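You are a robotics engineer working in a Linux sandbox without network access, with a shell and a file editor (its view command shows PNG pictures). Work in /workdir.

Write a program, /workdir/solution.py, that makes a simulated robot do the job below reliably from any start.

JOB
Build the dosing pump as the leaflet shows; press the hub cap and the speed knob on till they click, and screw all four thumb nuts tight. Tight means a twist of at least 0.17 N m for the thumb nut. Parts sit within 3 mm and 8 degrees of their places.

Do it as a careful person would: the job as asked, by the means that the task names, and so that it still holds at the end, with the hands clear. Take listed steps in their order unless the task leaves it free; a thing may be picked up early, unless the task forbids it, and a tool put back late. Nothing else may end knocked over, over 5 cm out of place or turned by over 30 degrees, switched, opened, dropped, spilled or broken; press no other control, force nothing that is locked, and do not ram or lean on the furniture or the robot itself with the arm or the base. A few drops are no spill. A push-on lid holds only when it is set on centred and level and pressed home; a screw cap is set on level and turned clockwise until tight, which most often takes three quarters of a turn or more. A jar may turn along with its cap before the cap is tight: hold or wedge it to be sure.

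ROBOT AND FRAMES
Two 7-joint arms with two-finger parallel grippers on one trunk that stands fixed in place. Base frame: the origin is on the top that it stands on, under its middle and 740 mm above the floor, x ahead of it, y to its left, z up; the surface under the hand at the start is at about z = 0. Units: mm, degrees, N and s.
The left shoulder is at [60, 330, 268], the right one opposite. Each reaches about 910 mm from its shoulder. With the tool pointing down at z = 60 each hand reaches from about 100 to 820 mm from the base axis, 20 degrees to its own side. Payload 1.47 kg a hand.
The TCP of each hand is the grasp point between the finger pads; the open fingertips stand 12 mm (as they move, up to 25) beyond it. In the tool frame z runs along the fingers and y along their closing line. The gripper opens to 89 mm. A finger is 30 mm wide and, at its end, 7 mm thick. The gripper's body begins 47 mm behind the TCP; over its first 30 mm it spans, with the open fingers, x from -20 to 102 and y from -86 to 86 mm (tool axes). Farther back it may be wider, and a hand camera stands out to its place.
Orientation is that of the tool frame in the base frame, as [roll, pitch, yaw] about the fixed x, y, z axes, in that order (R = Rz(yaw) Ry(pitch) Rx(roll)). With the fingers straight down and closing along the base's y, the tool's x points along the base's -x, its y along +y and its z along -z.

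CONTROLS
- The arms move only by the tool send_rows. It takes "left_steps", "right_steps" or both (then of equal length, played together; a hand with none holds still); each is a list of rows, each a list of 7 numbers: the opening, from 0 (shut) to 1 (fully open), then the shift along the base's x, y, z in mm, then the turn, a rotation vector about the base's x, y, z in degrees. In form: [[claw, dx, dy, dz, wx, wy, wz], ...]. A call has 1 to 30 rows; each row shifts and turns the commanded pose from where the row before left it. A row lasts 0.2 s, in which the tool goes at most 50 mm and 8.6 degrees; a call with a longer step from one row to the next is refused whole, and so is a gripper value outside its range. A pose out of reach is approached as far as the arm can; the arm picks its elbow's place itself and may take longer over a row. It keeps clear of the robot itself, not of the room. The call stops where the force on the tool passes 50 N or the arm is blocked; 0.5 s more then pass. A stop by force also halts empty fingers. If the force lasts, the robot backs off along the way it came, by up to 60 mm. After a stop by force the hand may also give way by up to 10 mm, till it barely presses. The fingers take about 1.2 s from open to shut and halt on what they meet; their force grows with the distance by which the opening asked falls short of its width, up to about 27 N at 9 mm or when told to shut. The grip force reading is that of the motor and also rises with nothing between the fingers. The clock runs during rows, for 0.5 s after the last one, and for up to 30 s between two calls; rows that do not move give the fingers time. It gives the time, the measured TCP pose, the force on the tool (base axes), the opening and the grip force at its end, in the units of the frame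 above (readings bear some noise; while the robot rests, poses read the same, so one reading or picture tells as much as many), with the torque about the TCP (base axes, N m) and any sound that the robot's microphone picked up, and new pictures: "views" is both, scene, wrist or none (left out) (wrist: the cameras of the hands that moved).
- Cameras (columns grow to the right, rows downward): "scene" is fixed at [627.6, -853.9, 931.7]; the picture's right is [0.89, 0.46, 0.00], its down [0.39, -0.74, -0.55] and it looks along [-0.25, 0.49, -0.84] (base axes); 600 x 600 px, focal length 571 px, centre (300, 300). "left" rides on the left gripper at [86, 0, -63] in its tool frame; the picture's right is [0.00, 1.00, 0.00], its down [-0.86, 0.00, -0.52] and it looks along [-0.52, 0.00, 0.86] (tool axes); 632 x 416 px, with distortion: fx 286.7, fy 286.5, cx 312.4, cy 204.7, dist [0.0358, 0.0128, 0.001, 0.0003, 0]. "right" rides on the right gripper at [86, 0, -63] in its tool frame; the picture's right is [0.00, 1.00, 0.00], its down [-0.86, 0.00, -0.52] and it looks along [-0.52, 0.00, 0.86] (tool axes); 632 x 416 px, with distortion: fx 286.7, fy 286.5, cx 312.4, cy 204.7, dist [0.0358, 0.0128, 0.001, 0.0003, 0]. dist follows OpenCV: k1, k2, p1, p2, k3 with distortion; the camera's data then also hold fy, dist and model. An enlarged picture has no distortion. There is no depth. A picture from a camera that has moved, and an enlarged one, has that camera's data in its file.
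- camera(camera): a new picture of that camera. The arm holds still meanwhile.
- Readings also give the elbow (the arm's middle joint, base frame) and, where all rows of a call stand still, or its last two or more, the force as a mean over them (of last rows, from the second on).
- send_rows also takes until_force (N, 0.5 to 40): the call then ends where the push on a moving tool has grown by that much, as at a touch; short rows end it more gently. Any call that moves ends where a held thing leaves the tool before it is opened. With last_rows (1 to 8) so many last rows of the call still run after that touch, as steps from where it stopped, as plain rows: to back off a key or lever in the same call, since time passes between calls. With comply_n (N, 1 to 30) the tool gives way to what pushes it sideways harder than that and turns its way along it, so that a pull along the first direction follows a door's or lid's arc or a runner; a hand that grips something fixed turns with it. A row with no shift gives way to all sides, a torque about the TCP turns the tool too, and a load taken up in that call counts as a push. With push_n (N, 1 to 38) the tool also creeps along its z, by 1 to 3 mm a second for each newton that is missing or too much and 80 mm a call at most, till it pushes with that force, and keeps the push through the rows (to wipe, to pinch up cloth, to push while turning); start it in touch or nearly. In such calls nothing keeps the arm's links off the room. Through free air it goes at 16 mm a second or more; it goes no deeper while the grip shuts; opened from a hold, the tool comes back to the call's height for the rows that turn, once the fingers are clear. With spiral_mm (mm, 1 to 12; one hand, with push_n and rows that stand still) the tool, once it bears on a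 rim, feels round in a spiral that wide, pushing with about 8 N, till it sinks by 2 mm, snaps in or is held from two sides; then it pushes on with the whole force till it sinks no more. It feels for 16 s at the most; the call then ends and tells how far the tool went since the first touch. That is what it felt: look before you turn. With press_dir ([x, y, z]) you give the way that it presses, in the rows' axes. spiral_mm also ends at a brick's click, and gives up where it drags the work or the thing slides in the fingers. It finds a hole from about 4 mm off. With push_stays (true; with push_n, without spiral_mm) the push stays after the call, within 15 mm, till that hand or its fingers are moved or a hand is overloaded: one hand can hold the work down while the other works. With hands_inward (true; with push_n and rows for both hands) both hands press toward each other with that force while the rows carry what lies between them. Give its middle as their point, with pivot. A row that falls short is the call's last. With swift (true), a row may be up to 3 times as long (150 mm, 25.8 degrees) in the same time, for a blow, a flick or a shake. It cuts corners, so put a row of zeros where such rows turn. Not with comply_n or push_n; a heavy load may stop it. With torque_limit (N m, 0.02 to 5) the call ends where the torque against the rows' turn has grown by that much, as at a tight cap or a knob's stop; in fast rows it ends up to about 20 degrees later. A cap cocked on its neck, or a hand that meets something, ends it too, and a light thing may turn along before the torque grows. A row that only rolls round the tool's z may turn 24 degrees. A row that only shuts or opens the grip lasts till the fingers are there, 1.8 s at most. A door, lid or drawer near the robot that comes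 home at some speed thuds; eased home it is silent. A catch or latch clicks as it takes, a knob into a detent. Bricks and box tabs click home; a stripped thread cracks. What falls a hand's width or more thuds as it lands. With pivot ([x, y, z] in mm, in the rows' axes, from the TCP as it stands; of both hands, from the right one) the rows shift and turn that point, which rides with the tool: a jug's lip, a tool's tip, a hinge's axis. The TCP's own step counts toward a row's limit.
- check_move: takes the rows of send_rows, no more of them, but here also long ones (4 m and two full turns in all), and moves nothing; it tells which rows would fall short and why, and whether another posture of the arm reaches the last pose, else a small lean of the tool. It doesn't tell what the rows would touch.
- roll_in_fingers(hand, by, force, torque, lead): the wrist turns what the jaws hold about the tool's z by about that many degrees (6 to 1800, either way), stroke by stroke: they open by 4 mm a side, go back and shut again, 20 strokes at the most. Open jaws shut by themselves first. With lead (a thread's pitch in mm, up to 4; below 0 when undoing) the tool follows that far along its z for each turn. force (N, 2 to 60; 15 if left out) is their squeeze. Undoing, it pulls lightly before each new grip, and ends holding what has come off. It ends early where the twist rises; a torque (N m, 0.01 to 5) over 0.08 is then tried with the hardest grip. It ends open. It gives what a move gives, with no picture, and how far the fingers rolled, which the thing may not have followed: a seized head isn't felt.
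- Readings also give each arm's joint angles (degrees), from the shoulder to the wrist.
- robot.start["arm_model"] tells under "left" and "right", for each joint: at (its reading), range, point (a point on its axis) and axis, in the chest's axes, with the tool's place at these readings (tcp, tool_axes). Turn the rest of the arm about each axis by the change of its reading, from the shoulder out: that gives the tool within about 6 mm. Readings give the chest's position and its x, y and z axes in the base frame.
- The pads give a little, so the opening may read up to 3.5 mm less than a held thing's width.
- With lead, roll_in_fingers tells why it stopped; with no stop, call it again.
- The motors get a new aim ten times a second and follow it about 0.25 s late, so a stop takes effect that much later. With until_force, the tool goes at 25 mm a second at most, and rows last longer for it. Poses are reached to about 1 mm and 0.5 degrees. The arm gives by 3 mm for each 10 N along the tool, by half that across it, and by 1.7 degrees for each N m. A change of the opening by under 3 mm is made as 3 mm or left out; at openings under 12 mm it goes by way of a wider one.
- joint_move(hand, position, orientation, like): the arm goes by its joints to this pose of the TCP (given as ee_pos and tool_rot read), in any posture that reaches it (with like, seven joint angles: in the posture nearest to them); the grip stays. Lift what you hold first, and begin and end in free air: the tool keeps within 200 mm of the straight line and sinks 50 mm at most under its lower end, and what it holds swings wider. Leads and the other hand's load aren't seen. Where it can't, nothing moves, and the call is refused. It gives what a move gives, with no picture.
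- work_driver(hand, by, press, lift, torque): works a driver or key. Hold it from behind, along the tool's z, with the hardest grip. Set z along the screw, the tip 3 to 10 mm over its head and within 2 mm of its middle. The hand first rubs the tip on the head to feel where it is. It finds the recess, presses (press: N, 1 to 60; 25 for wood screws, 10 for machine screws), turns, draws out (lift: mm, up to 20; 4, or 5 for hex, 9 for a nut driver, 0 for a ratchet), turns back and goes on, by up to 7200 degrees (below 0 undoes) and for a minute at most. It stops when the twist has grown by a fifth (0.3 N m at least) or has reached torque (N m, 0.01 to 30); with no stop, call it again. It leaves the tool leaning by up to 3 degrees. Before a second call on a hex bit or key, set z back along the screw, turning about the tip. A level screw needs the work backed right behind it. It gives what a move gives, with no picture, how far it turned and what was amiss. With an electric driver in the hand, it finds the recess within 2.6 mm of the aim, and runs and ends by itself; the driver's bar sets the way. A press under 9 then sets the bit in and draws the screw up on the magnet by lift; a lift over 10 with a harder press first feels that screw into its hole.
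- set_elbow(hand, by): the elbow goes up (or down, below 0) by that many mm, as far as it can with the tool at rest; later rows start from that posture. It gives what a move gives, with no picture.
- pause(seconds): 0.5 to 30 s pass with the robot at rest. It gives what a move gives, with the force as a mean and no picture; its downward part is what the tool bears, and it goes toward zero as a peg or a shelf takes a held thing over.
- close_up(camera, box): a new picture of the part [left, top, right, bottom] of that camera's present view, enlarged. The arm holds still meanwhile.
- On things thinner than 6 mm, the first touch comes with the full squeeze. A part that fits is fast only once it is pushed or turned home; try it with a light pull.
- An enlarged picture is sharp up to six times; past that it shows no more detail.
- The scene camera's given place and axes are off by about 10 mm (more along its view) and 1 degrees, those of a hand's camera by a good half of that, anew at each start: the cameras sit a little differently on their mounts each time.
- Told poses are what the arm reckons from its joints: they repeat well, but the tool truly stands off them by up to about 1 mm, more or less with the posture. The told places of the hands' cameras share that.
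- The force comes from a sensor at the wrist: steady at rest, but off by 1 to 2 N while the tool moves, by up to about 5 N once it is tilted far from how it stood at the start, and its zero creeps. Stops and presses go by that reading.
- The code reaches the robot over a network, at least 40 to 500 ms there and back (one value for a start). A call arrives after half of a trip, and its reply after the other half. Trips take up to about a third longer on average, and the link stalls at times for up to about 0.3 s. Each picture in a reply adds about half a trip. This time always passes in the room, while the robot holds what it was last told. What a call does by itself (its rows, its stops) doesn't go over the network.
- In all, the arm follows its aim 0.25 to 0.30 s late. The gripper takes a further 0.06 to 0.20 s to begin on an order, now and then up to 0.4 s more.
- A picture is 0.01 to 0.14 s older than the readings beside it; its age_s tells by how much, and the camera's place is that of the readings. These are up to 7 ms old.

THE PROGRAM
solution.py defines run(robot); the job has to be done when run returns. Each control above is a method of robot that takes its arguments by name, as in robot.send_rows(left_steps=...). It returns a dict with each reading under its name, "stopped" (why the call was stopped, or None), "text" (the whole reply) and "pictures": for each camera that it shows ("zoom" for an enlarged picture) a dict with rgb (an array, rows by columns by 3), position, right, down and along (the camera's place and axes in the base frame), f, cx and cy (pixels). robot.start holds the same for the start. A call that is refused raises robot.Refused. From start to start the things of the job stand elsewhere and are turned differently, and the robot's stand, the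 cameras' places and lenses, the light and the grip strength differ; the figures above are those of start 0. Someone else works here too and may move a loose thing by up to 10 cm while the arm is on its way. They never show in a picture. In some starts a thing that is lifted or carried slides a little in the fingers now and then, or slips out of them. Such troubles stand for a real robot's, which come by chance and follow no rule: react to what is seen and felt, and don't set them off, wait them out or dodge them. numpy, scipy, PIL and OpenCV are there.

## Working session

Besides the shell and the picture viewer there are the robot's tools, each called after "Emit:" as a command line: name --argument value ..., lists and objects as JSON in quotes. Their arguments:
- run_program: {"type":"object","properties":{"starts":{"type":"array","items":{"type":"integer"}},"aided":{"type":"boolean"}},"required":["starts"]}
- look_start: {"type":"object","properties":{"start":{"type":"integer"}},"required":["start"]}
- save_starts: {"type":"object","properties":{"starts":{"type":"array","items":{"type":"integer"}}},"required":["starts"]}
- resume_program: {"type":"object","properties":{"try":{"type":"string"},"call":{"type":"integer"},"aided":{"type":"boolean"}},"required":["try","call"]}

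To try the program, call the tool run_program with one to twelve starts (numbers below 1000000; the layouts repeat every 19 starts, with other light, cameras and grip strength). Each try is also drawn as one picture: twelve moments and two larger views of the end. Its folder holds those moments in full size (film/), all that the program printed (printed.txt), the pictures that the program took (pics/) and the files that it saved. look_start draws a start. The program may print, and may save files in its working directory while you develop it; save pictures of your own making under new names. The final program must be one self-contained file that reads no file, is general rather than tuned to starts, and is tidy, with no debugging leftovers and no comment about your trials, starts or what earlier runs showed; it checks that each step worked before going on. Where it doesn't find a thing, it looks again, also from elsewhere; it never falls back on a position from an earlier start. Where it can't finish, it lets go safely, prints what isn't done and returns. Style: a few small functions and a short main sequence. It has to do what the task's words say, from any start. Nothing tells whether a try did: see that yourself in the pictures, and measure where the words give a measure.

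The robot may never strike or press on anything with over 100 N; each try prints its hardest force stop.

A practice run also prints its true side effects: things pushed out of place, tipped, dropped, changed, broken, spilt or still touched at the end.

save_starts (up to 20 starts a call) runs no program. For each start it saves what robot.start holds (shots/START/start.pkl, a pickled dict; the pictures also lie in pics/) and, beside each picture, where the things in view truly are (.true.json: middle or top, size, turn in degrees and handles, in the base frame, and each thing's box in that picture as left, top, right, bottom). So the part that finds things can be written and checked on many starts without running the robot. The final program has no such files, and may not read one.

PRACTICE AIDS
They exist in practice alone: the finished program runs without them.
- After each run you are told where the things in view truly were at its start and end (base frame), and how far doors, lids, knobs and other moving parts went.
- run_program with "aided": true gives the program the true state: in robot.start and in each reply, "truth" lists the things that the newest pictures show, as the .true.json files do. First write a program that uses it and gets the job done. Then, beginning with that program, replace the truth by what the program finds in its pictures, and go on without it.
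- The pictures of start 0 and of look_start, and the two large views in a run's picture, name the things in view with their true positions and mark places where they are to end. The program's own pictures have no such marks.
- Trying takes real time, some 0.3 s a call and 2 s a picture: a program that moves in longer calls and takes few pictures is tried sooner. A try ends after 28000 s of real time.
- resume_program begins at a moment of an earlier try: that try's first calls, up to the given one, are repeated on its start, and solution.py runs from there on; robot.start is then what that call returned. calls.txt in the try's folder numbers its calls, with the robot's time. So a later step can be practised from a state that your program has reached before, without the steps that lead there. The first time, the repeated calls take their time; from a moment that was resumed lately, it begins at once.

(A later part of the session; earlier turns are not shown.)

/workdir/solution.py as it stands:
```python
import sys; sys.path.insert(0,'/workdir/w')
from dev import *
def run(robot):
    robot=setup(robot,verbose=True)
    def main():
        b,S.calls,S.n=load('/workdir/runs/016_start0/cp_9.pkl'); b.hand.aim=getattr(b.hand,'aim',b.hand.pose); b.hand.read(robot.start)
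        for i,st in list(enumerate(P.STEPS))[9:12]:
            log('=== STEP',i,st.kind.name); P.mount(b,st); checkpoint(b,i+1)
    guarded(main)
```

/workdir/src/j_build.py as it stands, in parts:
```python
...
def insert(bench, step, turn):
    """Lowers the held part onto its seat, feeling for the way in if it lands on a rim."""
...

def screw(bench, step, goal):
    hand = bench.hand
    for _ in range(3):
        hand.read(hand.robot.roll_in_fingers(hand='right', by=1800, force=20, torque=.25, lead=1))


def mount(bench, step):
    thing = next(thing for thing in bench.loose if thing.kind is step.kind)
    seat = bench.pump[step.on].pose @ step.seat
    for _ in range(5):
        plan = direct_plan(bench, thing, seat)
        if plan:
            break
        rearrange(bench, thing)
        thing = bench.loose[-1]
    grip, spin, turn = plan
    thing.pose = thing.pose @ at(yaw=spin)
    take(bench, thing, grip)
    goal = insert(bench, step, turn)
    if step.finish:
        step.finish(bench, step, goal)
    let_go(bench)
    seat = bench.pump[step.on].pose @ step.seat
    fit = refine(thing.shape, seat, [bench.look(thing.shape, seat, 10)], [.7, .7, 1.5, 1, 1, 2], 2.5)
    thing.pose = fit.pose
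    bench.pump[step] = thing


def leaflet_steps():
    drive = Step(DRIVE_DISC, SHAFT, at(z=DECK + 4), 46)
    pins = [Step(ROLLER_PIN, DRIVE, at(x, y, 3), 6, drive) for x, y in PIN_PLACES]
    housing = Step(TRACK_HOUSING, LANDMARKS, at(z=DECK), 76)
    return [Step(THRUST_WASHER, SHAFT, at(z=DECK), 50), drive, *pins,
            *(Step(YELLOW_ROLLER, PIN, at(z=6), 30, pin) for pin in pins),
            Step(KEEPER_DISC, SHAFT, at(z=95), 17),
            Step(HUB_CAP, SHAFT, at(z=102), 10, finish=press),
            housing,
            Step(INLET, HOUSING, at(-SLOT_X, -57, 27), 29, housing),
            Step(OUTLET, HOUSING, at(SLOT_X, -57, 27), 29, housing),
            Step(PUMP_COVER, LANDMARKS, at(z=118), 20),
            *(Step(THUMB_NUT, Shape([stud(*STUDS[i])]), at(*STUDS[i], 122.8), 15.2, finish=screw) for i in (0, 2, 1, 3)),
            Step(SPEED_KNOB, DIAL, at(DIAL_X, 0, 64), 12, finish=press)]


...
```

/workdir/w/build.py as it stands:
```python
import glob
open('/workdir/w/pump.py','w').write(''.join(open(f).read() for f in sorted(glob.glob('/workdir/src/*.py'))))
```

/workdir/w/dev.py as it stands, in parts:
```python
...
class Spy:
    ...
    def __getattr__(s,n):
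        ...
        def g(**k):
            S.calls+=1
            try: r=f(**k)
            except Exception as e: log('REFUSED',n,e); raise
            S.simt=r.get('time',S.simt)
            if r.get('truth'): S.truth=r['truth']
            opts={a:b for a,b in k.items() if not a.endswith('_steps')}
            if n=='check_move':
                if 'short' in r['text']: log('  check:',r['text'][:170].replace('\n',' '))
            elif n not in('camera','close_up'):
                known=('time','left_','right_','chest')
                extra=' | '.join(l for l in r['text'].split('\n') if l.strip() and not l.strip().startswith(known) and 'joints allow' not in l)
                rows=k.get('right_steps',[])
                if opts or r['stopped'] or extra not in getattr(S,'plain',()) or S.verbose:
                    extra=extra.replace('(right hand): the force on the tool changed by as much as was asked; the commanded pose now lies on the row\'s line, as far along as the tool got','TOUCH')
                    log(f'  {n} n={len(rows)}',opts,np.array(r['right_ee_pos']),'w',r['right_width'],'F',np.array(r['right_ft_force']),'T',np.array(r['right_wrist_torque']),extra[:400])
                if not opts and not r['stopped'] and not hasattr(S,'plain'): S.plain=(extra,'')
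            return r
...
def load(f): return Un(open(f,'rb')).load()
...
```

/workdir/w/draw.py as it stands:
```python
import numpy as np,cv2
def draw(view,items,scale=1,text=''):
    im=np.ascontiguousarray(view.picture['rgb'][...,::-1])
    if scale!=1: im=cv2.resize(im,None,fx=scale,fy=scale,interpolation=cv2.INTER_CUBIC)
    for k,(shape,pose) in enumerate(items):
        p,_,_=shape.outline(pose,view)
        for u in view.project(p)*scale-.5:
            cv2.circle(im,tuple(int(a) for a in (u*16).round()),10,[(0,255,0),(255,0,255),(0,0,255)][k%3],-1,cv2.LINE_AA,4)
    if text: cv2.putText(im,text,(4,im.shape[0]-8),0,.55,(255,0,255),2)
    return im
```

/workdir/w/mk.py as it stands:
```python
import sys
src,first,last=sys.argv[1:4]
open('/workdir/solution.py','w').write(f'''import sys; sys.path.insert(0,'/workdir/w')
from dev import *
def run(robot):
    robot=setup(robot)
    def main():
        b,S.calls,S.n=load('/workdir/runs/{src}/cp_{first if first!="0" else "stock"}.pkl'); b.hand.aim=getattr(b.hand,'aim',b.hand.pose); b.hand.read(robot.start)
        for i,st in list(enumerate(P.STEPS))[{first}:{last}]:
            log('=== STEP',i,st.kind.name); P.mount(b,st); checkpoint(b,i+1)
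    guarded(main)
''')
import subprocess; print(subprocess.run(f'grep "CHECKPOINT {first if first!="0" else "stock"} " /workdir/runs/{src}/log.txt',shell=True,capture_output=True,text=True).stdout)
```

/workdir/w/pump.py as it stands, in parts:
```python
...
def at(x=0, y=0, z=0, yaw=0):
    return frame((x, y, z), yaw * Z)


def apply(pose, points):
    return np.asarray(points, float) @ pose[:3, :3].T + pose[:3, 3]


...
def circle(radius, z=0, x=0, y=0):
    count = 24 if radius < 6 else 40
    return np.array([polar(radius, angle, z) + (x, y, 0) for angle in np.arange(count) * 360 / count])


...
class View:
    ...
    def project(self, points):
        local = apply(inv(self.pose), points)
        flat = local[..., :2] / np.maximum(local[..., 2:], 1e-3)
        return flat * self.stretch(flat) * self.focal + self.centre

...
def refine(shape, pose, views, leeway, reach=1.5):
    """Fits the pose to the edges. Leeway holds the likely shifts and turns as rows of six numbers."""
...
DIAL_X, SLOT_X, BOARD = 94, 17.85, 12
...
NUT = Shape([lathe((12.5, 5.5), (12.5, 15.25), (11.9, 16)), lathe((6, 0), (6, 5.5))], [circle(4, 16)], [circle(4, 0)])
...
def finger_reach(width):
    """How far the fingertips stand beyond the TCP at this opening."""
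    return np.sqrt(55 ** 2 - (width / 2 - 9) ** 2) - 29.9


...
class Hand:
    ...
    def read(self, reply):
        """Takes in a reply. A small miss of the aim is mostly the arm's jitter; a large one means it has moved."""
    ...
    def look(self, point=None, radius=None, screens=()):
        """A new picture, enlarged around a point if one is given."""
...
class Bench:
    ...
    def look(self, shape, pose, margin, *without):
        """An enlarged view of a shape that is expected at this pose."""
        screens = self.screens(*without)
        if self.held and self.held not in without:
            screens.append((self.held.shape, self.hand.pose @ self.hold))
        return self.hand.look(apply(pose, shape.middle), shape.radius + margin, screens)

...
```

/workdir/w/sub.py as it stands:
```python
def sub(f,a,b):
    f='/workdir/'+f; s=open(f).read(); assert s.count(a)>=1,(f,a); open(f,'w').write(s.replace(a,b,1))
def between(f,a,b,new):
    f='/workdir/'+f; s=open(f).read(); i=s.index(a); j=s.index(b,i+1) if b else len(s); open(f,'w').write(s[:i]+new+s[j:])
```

```bash
cd /workdir && grep -v "check:" runs/018_start0/log.txt | sed -n '36,200p' | cut -c1-230
```

```text
[ 348   546s   70r]   send_rows n=4 {} [ 424.8 -651.6   89.5] w 21.6 F [-0.3 -0.1  0. ] T [ 0.   -0.04 -0.01] 
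[ 348   546s   70r] taken w 21.6 hold [-0.17  0.   28.96] nominal [ 0.    0.   29.06]
[ 350   550s   78r]   send_rows n=12 {} [ 291.6 -306.4  186.2] w 21.6 F [ 0.  -0.1  0. ] T [0.01 0.01 0.  ] 
[ 350   550s   78r]   travel -> (291.6,-306.4,186.2 roll176 tilt-0.4 wr235)
[ 351   550s   79r]   fit#93 LANDMARKS (291.5,-306.3,0.3 y-58.5 l0.0) d=[-0.12 -0.01 -0.06] t=[ 0.    0.   -0.05] share=0.66 len=389
[ 352   550s   81r]   fit#94 CAP (291.1,-306.7,157.4 y-178.1 l0.3) d=[-0.13 -0.22  0.14] t=[-0.01  0.14  0.01] share=0.76 len=117
[ 352   550s   81r] hold [-0.33  0.22 28.83] axis [ -0.06   0.09 -57.3 ] w 21.6
[ 353   550s   83r]   fit#95 SHAFT (291.8,-306.0,0.3 y-58.3 l0.0) d=[ 0.23  0.27 -0.02] t=[0.   0.   0.16] share=0.58 len=87
[ 353   550s   83r] aim (292.1,-305.8,131.1 roll176 tilt-0.1 wr234)
[ 354   553s   86r]   send_rows n=3 {} [ 292.4 -305.4  145.1] w 21.6 F [-0.3  0.1  0.1] T [-0.01 -0.05  0.01] 
[ 355   556s   92r]   send_rows n=9 {'until_force': 8} [ 292.2 -305.3  136.9] w 21.6 F [-0.2  0.2  0. ] T [-0.02 -0.04  0.  ] 
[ 355   556s   92r]   feel left 0.4 off goal [0.08 0.45 5.81] [ 0.07 -0.01  0.14]
[ 356   558s  101r]   send_rows n=5 {'until_force': 6} [ 292.6 -305.4  133.2] w 21.6 F [-0.9  0.1  1.1] T [-0.03 -0.02  0.01] stopped in row 5 TOUCH
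[ 356   558s  101r]   feel left 5.1 off goal [0.48 0.35 2.11] [ 0.05 -0.01  0.1 ]
[ 357   562s  129r]   send_rows n=17 {'until_force': 28} [ 293.6 -305.6  129.1] w 21.6 F [ 1.5  1.4 -0.9] T [ 0.08 -0.21  0.01] heard: snap | stopped in row 17 TOUCH
[ 357   562s  129r]   feel left 12.1 off goal [ 1.48  0.15 -1.99] [ 0.35 -0.5  -0.02]
[ 358   564s  139r]   send_rows n=3 {} [ 293.5 -305.6  129.1] w 21.6 F [ 2.9 -1.  -1.2] T [ 0.04 -0.26  0.02] 
[ 359   565s  148r]   send_rows n=2 {} [ 292.1 -304.9  129.3] w 30.8 F [-0.6  1.5  0.9] T [-0.02 -0.02  0.  ] 
[ 360   567s  152r]   send_rows n=4 {} [ 291.7 -305.6  189.2] w 30.8 F [-0.2  0.5 -0.1] T [-0.07 -0.02  0.  ] 
[ 361   567s  153r]   fit#96 CAP (291.6,-306.1,103.5 y-58.4 l0.2) d=[0.11 0.2  1.18] t=[-0.03  0.17  0.02] share=0.81 len=165
[ 361   567s  153r] CHECKPOINT 10 call 361
[ 361   567s  153r] === STEP 10 track housing
[ 363   567s  154r] direct track housing (533.9,-311.9,0.2 y-114.9 l0.0) ('pick', '(517.1,-348.1,69.3 roll157 tilt-0.0 wr457)', 'turn', 0)
[ 364   569s  155r]   send_rows n=2 {} [ 291.8 -305.6  188.8] w 27.6 F [-0.3  0.5 -0.2] T [-0.07 -0.03  0.  ] 
[ 366   572s  157r]   send_rows n=7 {} [ 517.5 -348.2  128.7] w 27.6 F [-0.1  0.2  0. ] T [-0.03 -0.01  0.01] 
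[ 366   572s  157r]   travel -> (517.5,-348.2,128.7 roll158 tilt-0.2 wr459)
[ 367   572s  158r]   fit#97 HOUSING (534.0,-311.9,0.2 y-114.9 l0.0) d=[ 0.04 -0.01  0.  ] t=[ 0.    0.   -0.02] share=0.68 len=780
[ 368   574s  159r]   send_rows n=1 {} [ 517.4 -348.5   99.4] w 28.0 F [-0.1  0.3  0. ] T [-0.04 -0.01  0.01] 
[ 369   576s  161r]   send_rows n=7 {'until_force': 6} [ 517.1 -348.6   69.2] w 27.6 F [-0.2  0.3  0. ] T [-0.05 -0.03  0.01] 
[ 369   576s  161r]   feel left 0.5 off goal [-0.01 -0.45 -0.09] [0.17 0.14 0.13]
[ 370   578s  163r]   send_rows n=2 {} [ 517.  -348.5   69.4] w 20.0 F [-0.6  0.5  0.1] T [ 0.03 -0.18  0.05] 
[ 371   580s  166r]   send_rows n=4 {} [ 516.9 -348.5  129.6] w 20.0 F [-0.2  0.2 -3.2] T [-0.14  0.04  0.  ] 
[ 371   580s  166r] taken w 20.0 hold [  0.28 -40.    69.27] nominal [  0.   -40.    69.09]
[ 373   583s  169r]   send_rows n=9 {} [ 312.3 -341.4  252.7] w 20.0 F [-0.1 -0.1 -2.7] T [-0.1  -0.08  0.  ] 
[ 373   583s  169r]   travel -> (312.3,-341.4,252.7 roll214 tilt0.1 wr252)
[ 374   583s  170r]   fit#98 LANDMARKS (291.7,-306.2,0.3 y-58.5 l0.0) d=[ 0.16  0.07 -0.02] t=[ 0.    0.   -0.01] share=0.67 len=238
[ 375   583s  172r]   fit#99 HOUSING (291.6,-307.2,182.6 y-58.3 l0.2) d=[ 0.04  0.03 -0.86] t=[-0.11  0.15  0.1 ] share=0.87 len=508
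[ 375   583s  172r] hold [  0.24 -40.    70.13] axis [ -0.02  -0.11 -57.3 ] w 20.0
[ 376   583s  173r]   fit#100 LANDMARKS (291.7,-306.3,0.3 y-58.5 l0.0) d=[-0.03 -0.06  0.  ] t=[0.   0.   0.01] share=0.67 len=235
[ 376   583s  173r] aim (312.5,-340.6,132.3 roll214 tilt-0.0 wr253)
[ 377   586s  175r]   send_rows n=3 {} [ 313.  -340.6  212.4] w 20.0 F [-0.3  0.3 -2.9] T [-0.16 -0.09  0.01] 
[ 378   588s  178r]   send_rows n=9 {'until_force': 8} [ 313.1 -340.6  203.9] w 20.0 F [-0.3  0.4 -3. ] T [-0.14 -0.11  0.01] 
[ 378   588s  178r]   feel left 0.6 off goal [ 0.62  0.   71.6 ] [-0.   -0.02  0.13]
[ 379   595s  196r]   send_rows n=30 {'until_force': 6} [ 312.8 -340.4  144.3] w 20.0 F [-0.2  0.5 -3. ] T [-0.11 -0.09 -0.02] 
[ 380   598s  206r]   send_rows n=8 {'until_force': 6} [ 312.9 -340.5  131.3] w 20.0 F [-0.5  0.8 -2.5] T [-0.13 -0.08 -0.02] stopped in row 8 TOUCH
[ 380   598s  206r]   feel left 2.0 off goal [ 0.42  0.1  -1.  ] [-0.   -0.01  0.  ]
[ 381   600s  209r]   send_rows n=2 {} [ 313.  -340.5  131.3] w 29.6 F [-0.3  0.4  0. ] T [-0.06 -0.03  0.01] 
[ 382   601s  212r]   send_rows n=4 {} [ 312.7 -339.9  191.3] w 29.6 F [-0.2  0.2 -0.1] T [-0.03 -0.03  0.  ] 
[ 383   601s  213r]   fit#101 HOUSING (292.0,-306.9,62.4 y-58.4 l0.1) d=[ 0.26 -0.69  0.15] t=[ 0.04 -0.1   0.06] share=0.82 len=735
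[ 383   601s  213r] CHECKPOINT 11 call 383
[ 383   601s  213r] === STEP 11 inlet fitting
[ 385   601s  214r] direct inlet fitting (511.3,-543.3,0.2 y-128.7 l0.0) ('pick', '(503.5,-537.1,34.3 roll166 tilt-0.0 wr489)', 'turn', 0)
[ 386   604s  216r]   send_rows n=2 {} [ 312.8 -340.   191.3] w 25.6 F [-0.2  0.2 -0.1] T [-0.03 -0.02  0.  ] 
[ 388   607s  220r]   send_rows n=10 {} [ 504.5 -537.2   94.4] w 25.6 F [-0.3  0.3  0.3] T [-0.04 -0.03  0.  ] 
[ 388   607s  220r]   travel -> (504.5,-537.2,94.4 roll166 tilt-0.1 wr491)
[ 389   607s  221r]   fit#102 FITTING (511.3,-543.3,0.2 y-128.7 l0.0) d=[-0.04  0.    0.  ] t=[ 0.    0.   -0.01] share=0.71 len=216
[ 390   609s  223r]   send_rows n=1 {} [ 502.9 -537.2   64.1] w 25.6 F [-0.3  0.2  0.1] T [-0.03 -0.05  0.  ] 
[ 391   611s  226r]   send_rows n=6 {'until_force': 6} [ 503.2 -537.4   34.1] w 25.6 F [-0.3  0.   0.2] T [ 0.   -0.04  0.01] 
[ 391   611s  226r]   feel left 0.5 off goal [-0.26 -0.31 -0.2 ] [ 0.06  0.08 -0.18]
[ 392   613s  228r]   send_rows n=2 {} [ 503.1 -537.2   34. ] w 18.0 F [-0.3  0.1  0.1] T [ 0.   -0.04  0.01] 
[ 393   615s  232r]   send_rows n=4 {} [ 503.1 -537.4   94.9] w 18.0 F [-0.2  0.1 -0.4] T [-0.01 -0.03  0.01] 
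[ 393   615s  232r] taken w 18.0 hold [10.27 -0.   33.78] nominal [10.  -0.  34.1]
[ 395   618s  239r]   send_rows n=11 {} [ 225.1 -327.7  197. ] w 18.0 F [-0.4  0.3 -0.4] T [-0.03 -0.06  0.01] 
[ 395   618s  239r]   travel -> (225.1,-327.7,197.0 roll210 tilt0.2 wr163)
[ 396   618s  241r]   fit#103 LANDMARKS (291.9,-305.8,0.3 y-58.5 l0.0) d=[0.16 0.42 0.07] t=[ 0.    0.   -0.03] share=0.64 len=227
[ 397   618s  243r]   fit#104 FITTING (233.6,-322.5,162.9 y-57.9 l0.4) d=[-0.33 -0.02 -0.32] t=[-0.25  0.48  0.44] share=0.70 len=155
[ 397   618s  243r] hold [ 9.84 -0.19 34.12] axis [  0.44   0.04 -57.3 ] w 18.0
[ 398   618s  245r]   fit#105 HOUSING (292.1,-306.5,62.3 y-58.4 l0.1) d=[-0.1   0.01 -0.16] t=[-0.   -0.    0.06] share=0.72 len=536
[ 398   618s  245r] aim (225.5,-326.5,123.2 roll210 tilt0.5 wr163)
[ 399   622s  248r]   send_rows n=3 {} [ 225.2 -325.6  155.9] w 18.0 F [-0.2  0.3  0. ] T [-0.04 -0.02  0.01] 
[ 400   624s  253r]   send_rows n=8 {'until_force': 8} [ 225.4 -325.7  148.1] w 18.0 F [-0.2  0.2  0. ] T [-0.03 -0.03  0.01] 
[ 400   624s  253r]   feel left 0.6 off goal [-0.1   0.82 24.87] [0.15 0.13 0.01]
[ 401   628s  261r]   send_rows n=14 {'until_force': 6} [ 225.9 -326.3  121.8] w 18.0 F [-0.9  0.1  3.1] T [-0.04 -0.03  0.01] 
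[ 401   628s  261r]   feel left 1.6 off goal [ 0.4   0.22 -1.43] [ 0.16  0.01 -0.1 ]
[ 402   629s  266r]   send_rows n=2 {} [ 225.6 -326.   120.8] w 26.8 F [-0.2  0.4 -0.2] T [-0.05 -0.03  0.01] 
[ 403   631s  268r]   send_rows n=4 {} [ 225.2 -325.8  180.7] w 26.8 F [-0.1  0.4 -0.1] T [-0.06 -0.03  0.  ] 
[ 404   631s  269r]   fit#106 FITTING (235.0,-321.2,88.9 y-58.3 l1.3) d=[ 0.53 -0.27 -0.5 ] t=[ 0.69 -0.97  0.14] share=0.77 len=102
[ 404   631s  269r] CHECKPOINT 12 call 404
[ 404   631s  269r] END
```

```bash
cd /workdir && python3 w/mont.py w/m1.png 3 1 runs/018_start0/fit096.jpg runs/018_start0/fit099.jpg runs/018_start0/fit101.jpg runs/018_start0/fit104.jpg runs/018_start0/fit105.jpg runs/018_start0/fit106.jpg; cat w/mont.py | head -20
```

```text
import sys,cv2,numpy as np,glob
def mont(files,out,cols=3,scale=1.0,label=True):
    ims=[]
    for f in files:
        im=cv2.imread(f) if isinstance(f,str) else f
        ims.append((f if isinstance(f,str) else '',im))
    H=max(i.shape[0] for _,i in ims);W=max(i.shape[1] for _,i in ims)
    rows=(len(ims)+cols-1)//cols
    M=np.zeros((rows*H,cols*W,3),np.uint8)
    for k,(f,im) in enumerate(ims):
        y,x=k//cols*H,k%cols*W
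        M[y:y+im.shape[0],x:x+im.shape[1]]=im
        if label and f: cv2.putText(M,f.split('/')[-1][:-4],(x+3,y+14),0,.5,(255,0,255),1)
    if scale!=1: M=cv2.resize(M,None,fx=scale,fy=scale,interpolation=cv2.INTER_AREA)
    cv2.imwrite(out,M)
if __name__=='__main__':
    mont(sys.argv[4:],sys.argv[1],int(sys.argv[2]),float(sys.argv[3]))
```

View /workdir/w/m1.png

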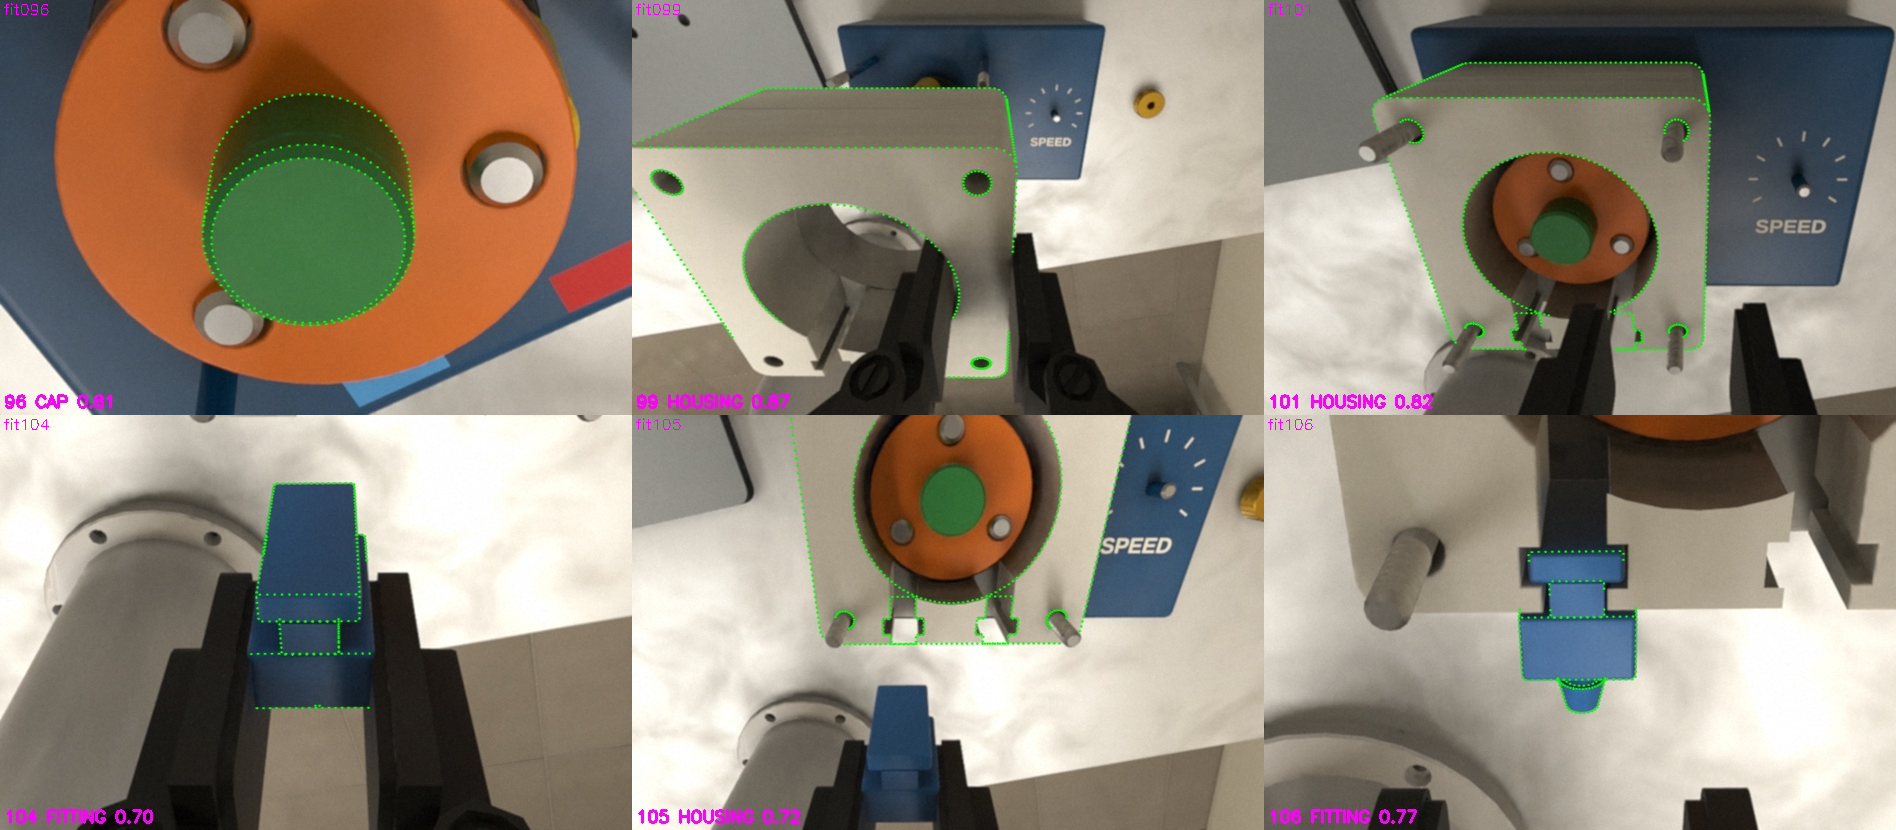

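```bash
cd /workdir && cat > /tmp/e1.py <<'EOF'
import sys; sys.path.insert(0,'/workdir/w')
from sub import *
sub('src/j_build.py','at(-SLOT_X, -57, 27), 29','at(-SLOT_X, -57, 26), 30')
sub('src/j_build.py','at(SLOT_X, -57, 27), 29','at(SLOT_X, -57, 26), 30')
sub('src/j_build.py','at(z=102), 10','at(z=103), 9')
between('src/j_build.py','def screw(','def mount(','''def screw(bench, step, goal):
    hand = bench.hand
    for _ in range(2):
        hand.read(hand.robot.roll_in_fingers(hand='right', by=360, force=20, torque=.25, lead=1))
        fit = refine(NUT, hand.pose @ bench.hold, [bench.look(NUT, hand.pose @ bench.hold, 10, bench.held)], [.7, .7, 1.5, 1, 1, 2], 2.5)


''')
sub('w/dev.py','extra[:400]','extra[:700]')
EOF
python3 /tmp/e1.py && python3 w/build.py && python3 w/mk.py 018_start0 12 15
```

```text
[ 404   631s  269r] CHECKPOINT 12 call 404
```

Emit:
resume_program --try "018_start0" --call 404

```text
start 0: the program ran to its end; ended at 679 s after 32 calls; force stops 0; side effects: none; picture: runs/019_start0/film.png
truly, at the start (base frame, mm): pump motor middle [307.0, -331.0, 69.0], turned -59.0 degrees; thrust washer middle [318.0, -79.0, 22.0], turned -48.0 degrees; drive disc middle [221.0, 29.0, 25.0], turned -48.0 degrees; roller pin middle [169.0, -18.0, 22.0], turned -48.0 degrees; roller middle [297.0, 39.0, 10.0], turned -30.0 degrees; roller pin middle [202.0, -55.0, 22.0], turned -48.0 degrees; roller middle [409.0, -272.0, 10.0], turned 71.0 degrees; roller pin middle [235.0, -92.0, 22.0], turned -48.0 degrees; roller middle [417.0, -180.0, 10.0], turned -148.0 degrees; keeper disc middle [271.0, -27.0, 24.0], turned -48.0 degrees; track housing middle [534.0, -311.0, 28.0], turned -115.0 degrees; inlet fitting middle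 [509.0, -541.0, 15.0], turned -129.0 degrees; outlet fitting middle [733.0, -569.0, 15.0], turned 27.0 degrees; pump cover middle [666.0, -399.0, 30.0], turned -41.0 degrees; speed knob middle [456.0, -390.0, 9.0], turned 128.0 degrees; thumb nut middle [783.0, -539.0, 8.0], turned -49.0 degrees
truly, at the end (base frame, mm): pump motor middle [307.0, -331.0, 69.0], turned -59.0 degrees; drive disc middle [292.0, -306.0, 70.0], turned -177.0 degrees; roller pin middle [310.0, -294.0, 87.0], turned -88.0 degrees; roller middle [309.0, -294.0, 85.0], turned -117.0 degrees; roller pin middle [274.0, -296.0, 87.0], turned -132.0 degrees; roller middle [274.0, -296.0, 85.0], turned 153.0 degrees; keeper disc middle [292.0, -306.0, 98.0], turned -56.0 degrees; track housing middle [292.0, -306.0, 90.0], turned -59.0 degrees; inlet fitting middle [232.0, -322.0, 102.0], turned -59.0 degrees; outlet fitting middle [531.0, -311.0, 15.0], turned 93.0 degrees; pump cover middle [666.0, -399.0, 30.0], turned -41.0 degrees; hub cap middle [292.0, -305.0, 110.0], turned 43.0 degrees; speed knob middle [456.0, -390.0, 9.0], turned 128.0 degrees; thumb nut middle [783.0, -539.0, 8.0], turned -49.0 degrees; thumb nut middle [721.0, -302.0, 8.0], turned 100.0 degrees; thumb nut middle [385.0, -474.0, 8.0], turned 130.0 degrees
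CRASH ine 50, in g
    try: r=f(*a,**k)
           ~^^^^^^^^
  File "/workdir/w/pump.py", line 845, in travel
    self.hand.follow(path[::-2][::-1])
    ~~~~~~~~~~~~~~~~^^^^^^^^^^^^^^^^^^
  File "/workdir/w/pump.py", line 663, in follow
    raise Trouble(stopped or 'the arm fell short')
pump.Trouble: stopped in row 1 (right hand): the held thing left the tool; the commanded pose is now the measured one
```

```bash
cd /workdir && cat runs/019_start0/log.txt | cut -c1-230 | head -60
```

```text
[ 404     0s    0r] === STEP 12 outlet fitting
[ 404     0s    0r] direct outlet fitting (731.2,-567.1,0.2 y26.7 l0.0) None
[ 405     0s    2r] righting outlet fitting (731.2,-567.1,0.2 y26.7 l0.0) ('pick', '(730.7,-566.2,32.4 roll132 tilt12.0 wr668)', 'w', np.float64(17.6), 'tipping', 0, 'cost', np.float64(-2.0))
[ 406   635s    2r]   send_rows n=2 {} [ 225.4 -325.7  186.5] w 26.8 F [-0.1  0.3 -0.2] T [-0.05 -0.01  0.  ] 
[ 408   640s    5r]   travel -> (725.5,-555.2,90.5 roll132 tilt11.7 wr661)
[ 409   640s    6r]   fit#107 FITTING (731.0,-567.3,0.2 y26.7 l0.0) d=[-0.21 -0.21  0.  ] t=[0.   0.   0.05] share=0.75 len=238
[ 411   644s    8r]   send_rows n=6 {'until_force': 6} [ 730.8 -566.6   31.6] w 26.8 F [ 0.   0.3 -0.1] T [-0.04  0.01  0.01] 
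[ 411   644s    8r]   feel left 0.9 off goal [ 0.28 -0.21 -0.8 ] [ 0.13  0.18 -0.04]
[ 413   647s   11r] taken w 18.0 hold [-5.56 -0.   31.53] nominal [-5.66 -0.   31.72]
[ 416   651s   14r]   travel -> (534.2,-311.0,92.8 roll180 tilt12.1 wr412)
[ 417   651s   15r]   fit#108 FITTING (534.7,-311.1,60.4 y92.7 l0.5) d=[-0.5   0.   -0.43] t=[-0.13  0.62  0.48] share=0.66 len=184
[ 417   651s   15r] hold [-6.28  0.03 31.78] axis [ 12.43  -0.1  -55.94] w 18.0
[ 419   655s   19r]   send_rows n=10 {'until_force': 3} [ 534.  -311.    32.2] w 18.0 F [0.1 0.5 0.3] T [-0.07  0.01  0.  ] stopped in row 10 TOUCH
[ 419   655s   19r]   feel left 1.7 off goal [0.42 0.41 1.61] [ 0.   -0.07  0.18]
[ 423   661s   23r]   travel -> (536.6,-310.3,139.9 roll180 tilt0.4 wr475)
[ 424   661s   29r]   fit#109 FITTING (534.6,-311.6,0.2 y92.9 l0.0) d=[-0.02 -0.66  0.  ] t=[ 0.    0.   92.95] share=0.70 len=229
[ 424   661s   29r] examine outlet fitting [ 537.32 -310.83    0.24] -> ('outlet fitting', array([ 537.31, -311.49,   14.74]), '(534.6,-311.6,0.2 y92.9 l0.0)')
[ 424   661s   29r] direct outlet fitting (534.6,-311.6,0.2 y92.9 l0.0) None
[ 425   661s   37r] righting outlet fitting (534.6,-311.6,0.2 y92.9 l0.0) ('pick', '(537.3,-311.5,32.8 roll181 tilt-0.0 wr478)', 'w', np.float64(17.6), 'tipping', 0, 'cost', np.float64(-2.1))
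[ 428   670s   41r]   travel -> (537.0,-311.7,92.9 roll181 tilt-0.1 wr478)
[ 429   670s   42r]   fit#110 FITTING (534.5,-311.4,0.2 y93.0 l0.0) d=[-0.1   0.27  0.  ] t=[0.   0.   0.02] share=0.71 len=231
[ 431   674s   46r]   send_rows n=6 {'until_force': 6} [ 536.8 -311.3   33.3] w 26.8 F [-0.3  0.2  0. ] T [-0.04 -0.04  0.01] 
[ 431   674s   46r]   feel left 0.6 off goal [-0.41 -0.08  0.46] [-0.1  -0.01 -0.07]
[ 433   677s   51r] taken w 14.4 hold [-2.92 -0.   33.07] nominal [-2.7 -0.  32.6]
[ 436   679s   54r]   send_rows n=2 {} [ 537.  -311.3   94.7] w 0.0 F [-0.3  0.1 -0.4] T [-0.02 -0.04  0.  ] stopped in row 1 (right hand): the held thing left the tool; the commanded pose is now the measured one
Traceback (most recent call last):
  File "/workdir/w/dev.py", line 100, in guarded
    try: f()
         ~^^
  File "solution.py", line 8, in main
    log('=== STEP',i,st.kind.name); P.mount(b,st); checkpoint(b,i+1)
                                    ~~~~~~~^^^^^^
  File "/workdir/w/pump.py", line 1230, in mount
    rearrange(bench, thing)
    ~~~~~~~~~^^^^^^^^^^^^^^
  File "/workdir/w/pump.py", line 1160, in rearrange
    put_down(bench, thing.pose @ grip.pose @ frame(turn=tipping * Y))
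    ~~~~~~~~^^^^^^^^^^^^^^^^^^^^^^^^^^^^^^^^^^^^^^^^^^^^^^^^^^^^^^^^^
  File "/workdir/w/pump.py", line 1145, in put_down
    bench.travel([raised(pose, APPROACH)])
    ~~~~~~~~~~~~^^^^^^^^^^^^^^^^^^^^^^^^^^
  File "/workdir/w/dev.py", line 50, in g
    try: r=f(*a,**k)
           ~^^^^^^^^
  File "/workdir/w/pump.py", line 845, in travel
    self.hand.follow(path[::-2][::-1])
    ~~~~~~~~~~~~~~~~^^^^^^^^^^^^^^^^^^
  File "/workdir/w/pump.py", line 663, in follow
    raise Trouble(stopped or 'the arm fell short')
pump.Trouble: stopped in row 1 (right hand): the held thing left the tool; the commanded pose is now the measured one
[ 436   679s   54r] CRASH
[ 436   679s   54r] END
```

```bash
cd /workdir && ls runs/019_start0/film runs/019_start0/pics | head -40; tail -12 runs/019_start0/calls.txt; cat runs/019_start0/printed.txt | head
```

```text
runs/019_start0/film:
00_496s.png
01_523s.png
02_523s.png
03_551s.png
04_551s.png
05_583s.png
06_583s.png
07_614s.png
08_614s.png
09_647s.png
10_647s.png
11_679s.png

runs/019_start0/pics:
454_zoom.json
454_zoom.png
459_zoom.json
459_zoom.png
468_zoom.json
468_zoom.png
475_zoom.json
475_zoom.png
480_zoom.json
480_zoom.png
425 666.9 s check_move
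426 668.2 s send_rows
427 668.5 s check_move
428 670.0 s send_rows
429 670.4 s close_up
430 671.7 s send_rows
431 673.8 s send_rows
432 675.4 s send_rows
433 677.1 s send_rows
434 677.6 s check_move
435 677.9 s check_move
436 678.8 s send_rows
CRASH ine 50, in g
    try: r=f(*a,**k)
           ~^^^^^^^^
  File "/workdir/w/pump.py", line 845, in travel
    self.hand.follow(path[::-2][::-1])
    ~~~~~~~~~~~~~~~~^^^^^^^^^^^^^^^^^^
  File "/workdir/w/pump.py", line 663, in follow
    raise Trouble(stopped or 'the arm fell short')
pump.Trouble: stopped in row 1 (right hand): the held thing left the tool; the commanded pose is now the measured one
```

View /workdir/runs/019_start0/film.png

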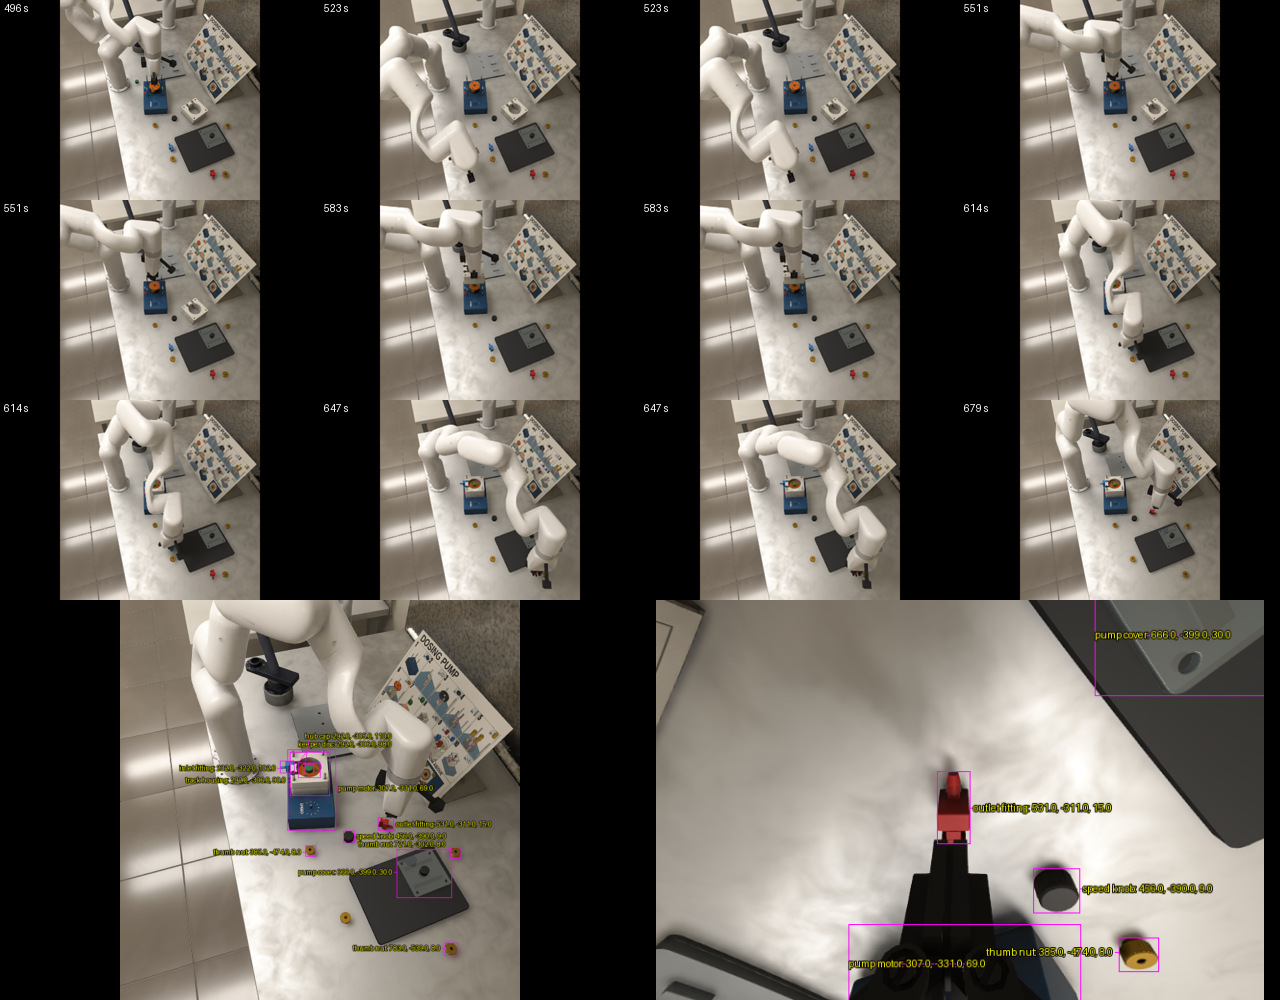

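```bash
cd /workdir && cat > /tmp/t1.py <<'EOF'
import sys; sys.path.insert(0,'/workdir/w')
from dev import *
v,pose,w=load('runs/018_start0/view0404.pkl'); v2,pose2,w2=load('runs/018_start0/view0383.pkl'); v3,pose3,w3=load('runs/018_start0/view0375.pkl')
ims=[]
for v,pose,w in ((v2,pose2,w2),(v3,pose3,w3)):
    im=cv2.resize(v.picture['rgb'][...,::-1].copy(),None,fx=3,fy=3,interpolation=cv2.INTER_CUBIC)
    im=(255*(im/255.)**.45).astype(np.uint8)
    tip=P.finger_reach(w)
    for back,th in ((0,7.5),(8,7.5),(8,11),(15,11),(21,11),(21,14),(29,14),(37,14)):
        for x,c in ((8.5,(0,0,255)),(-8.5,(255,0,0))):
          for s in (-1,1):
            p=v.project(P.apply(pose,(x,s*(w/2+th),tip-back)))*3
            cv2.circle(im,tuple(p.astype(int)),3,c,-1)
    ims.append(im[600:,500:1700])
cv2.imwrite('w/m1.png',np.vstack(ims))
EOF
python3 /tmp/t1.py
```

```text
(no output)
```

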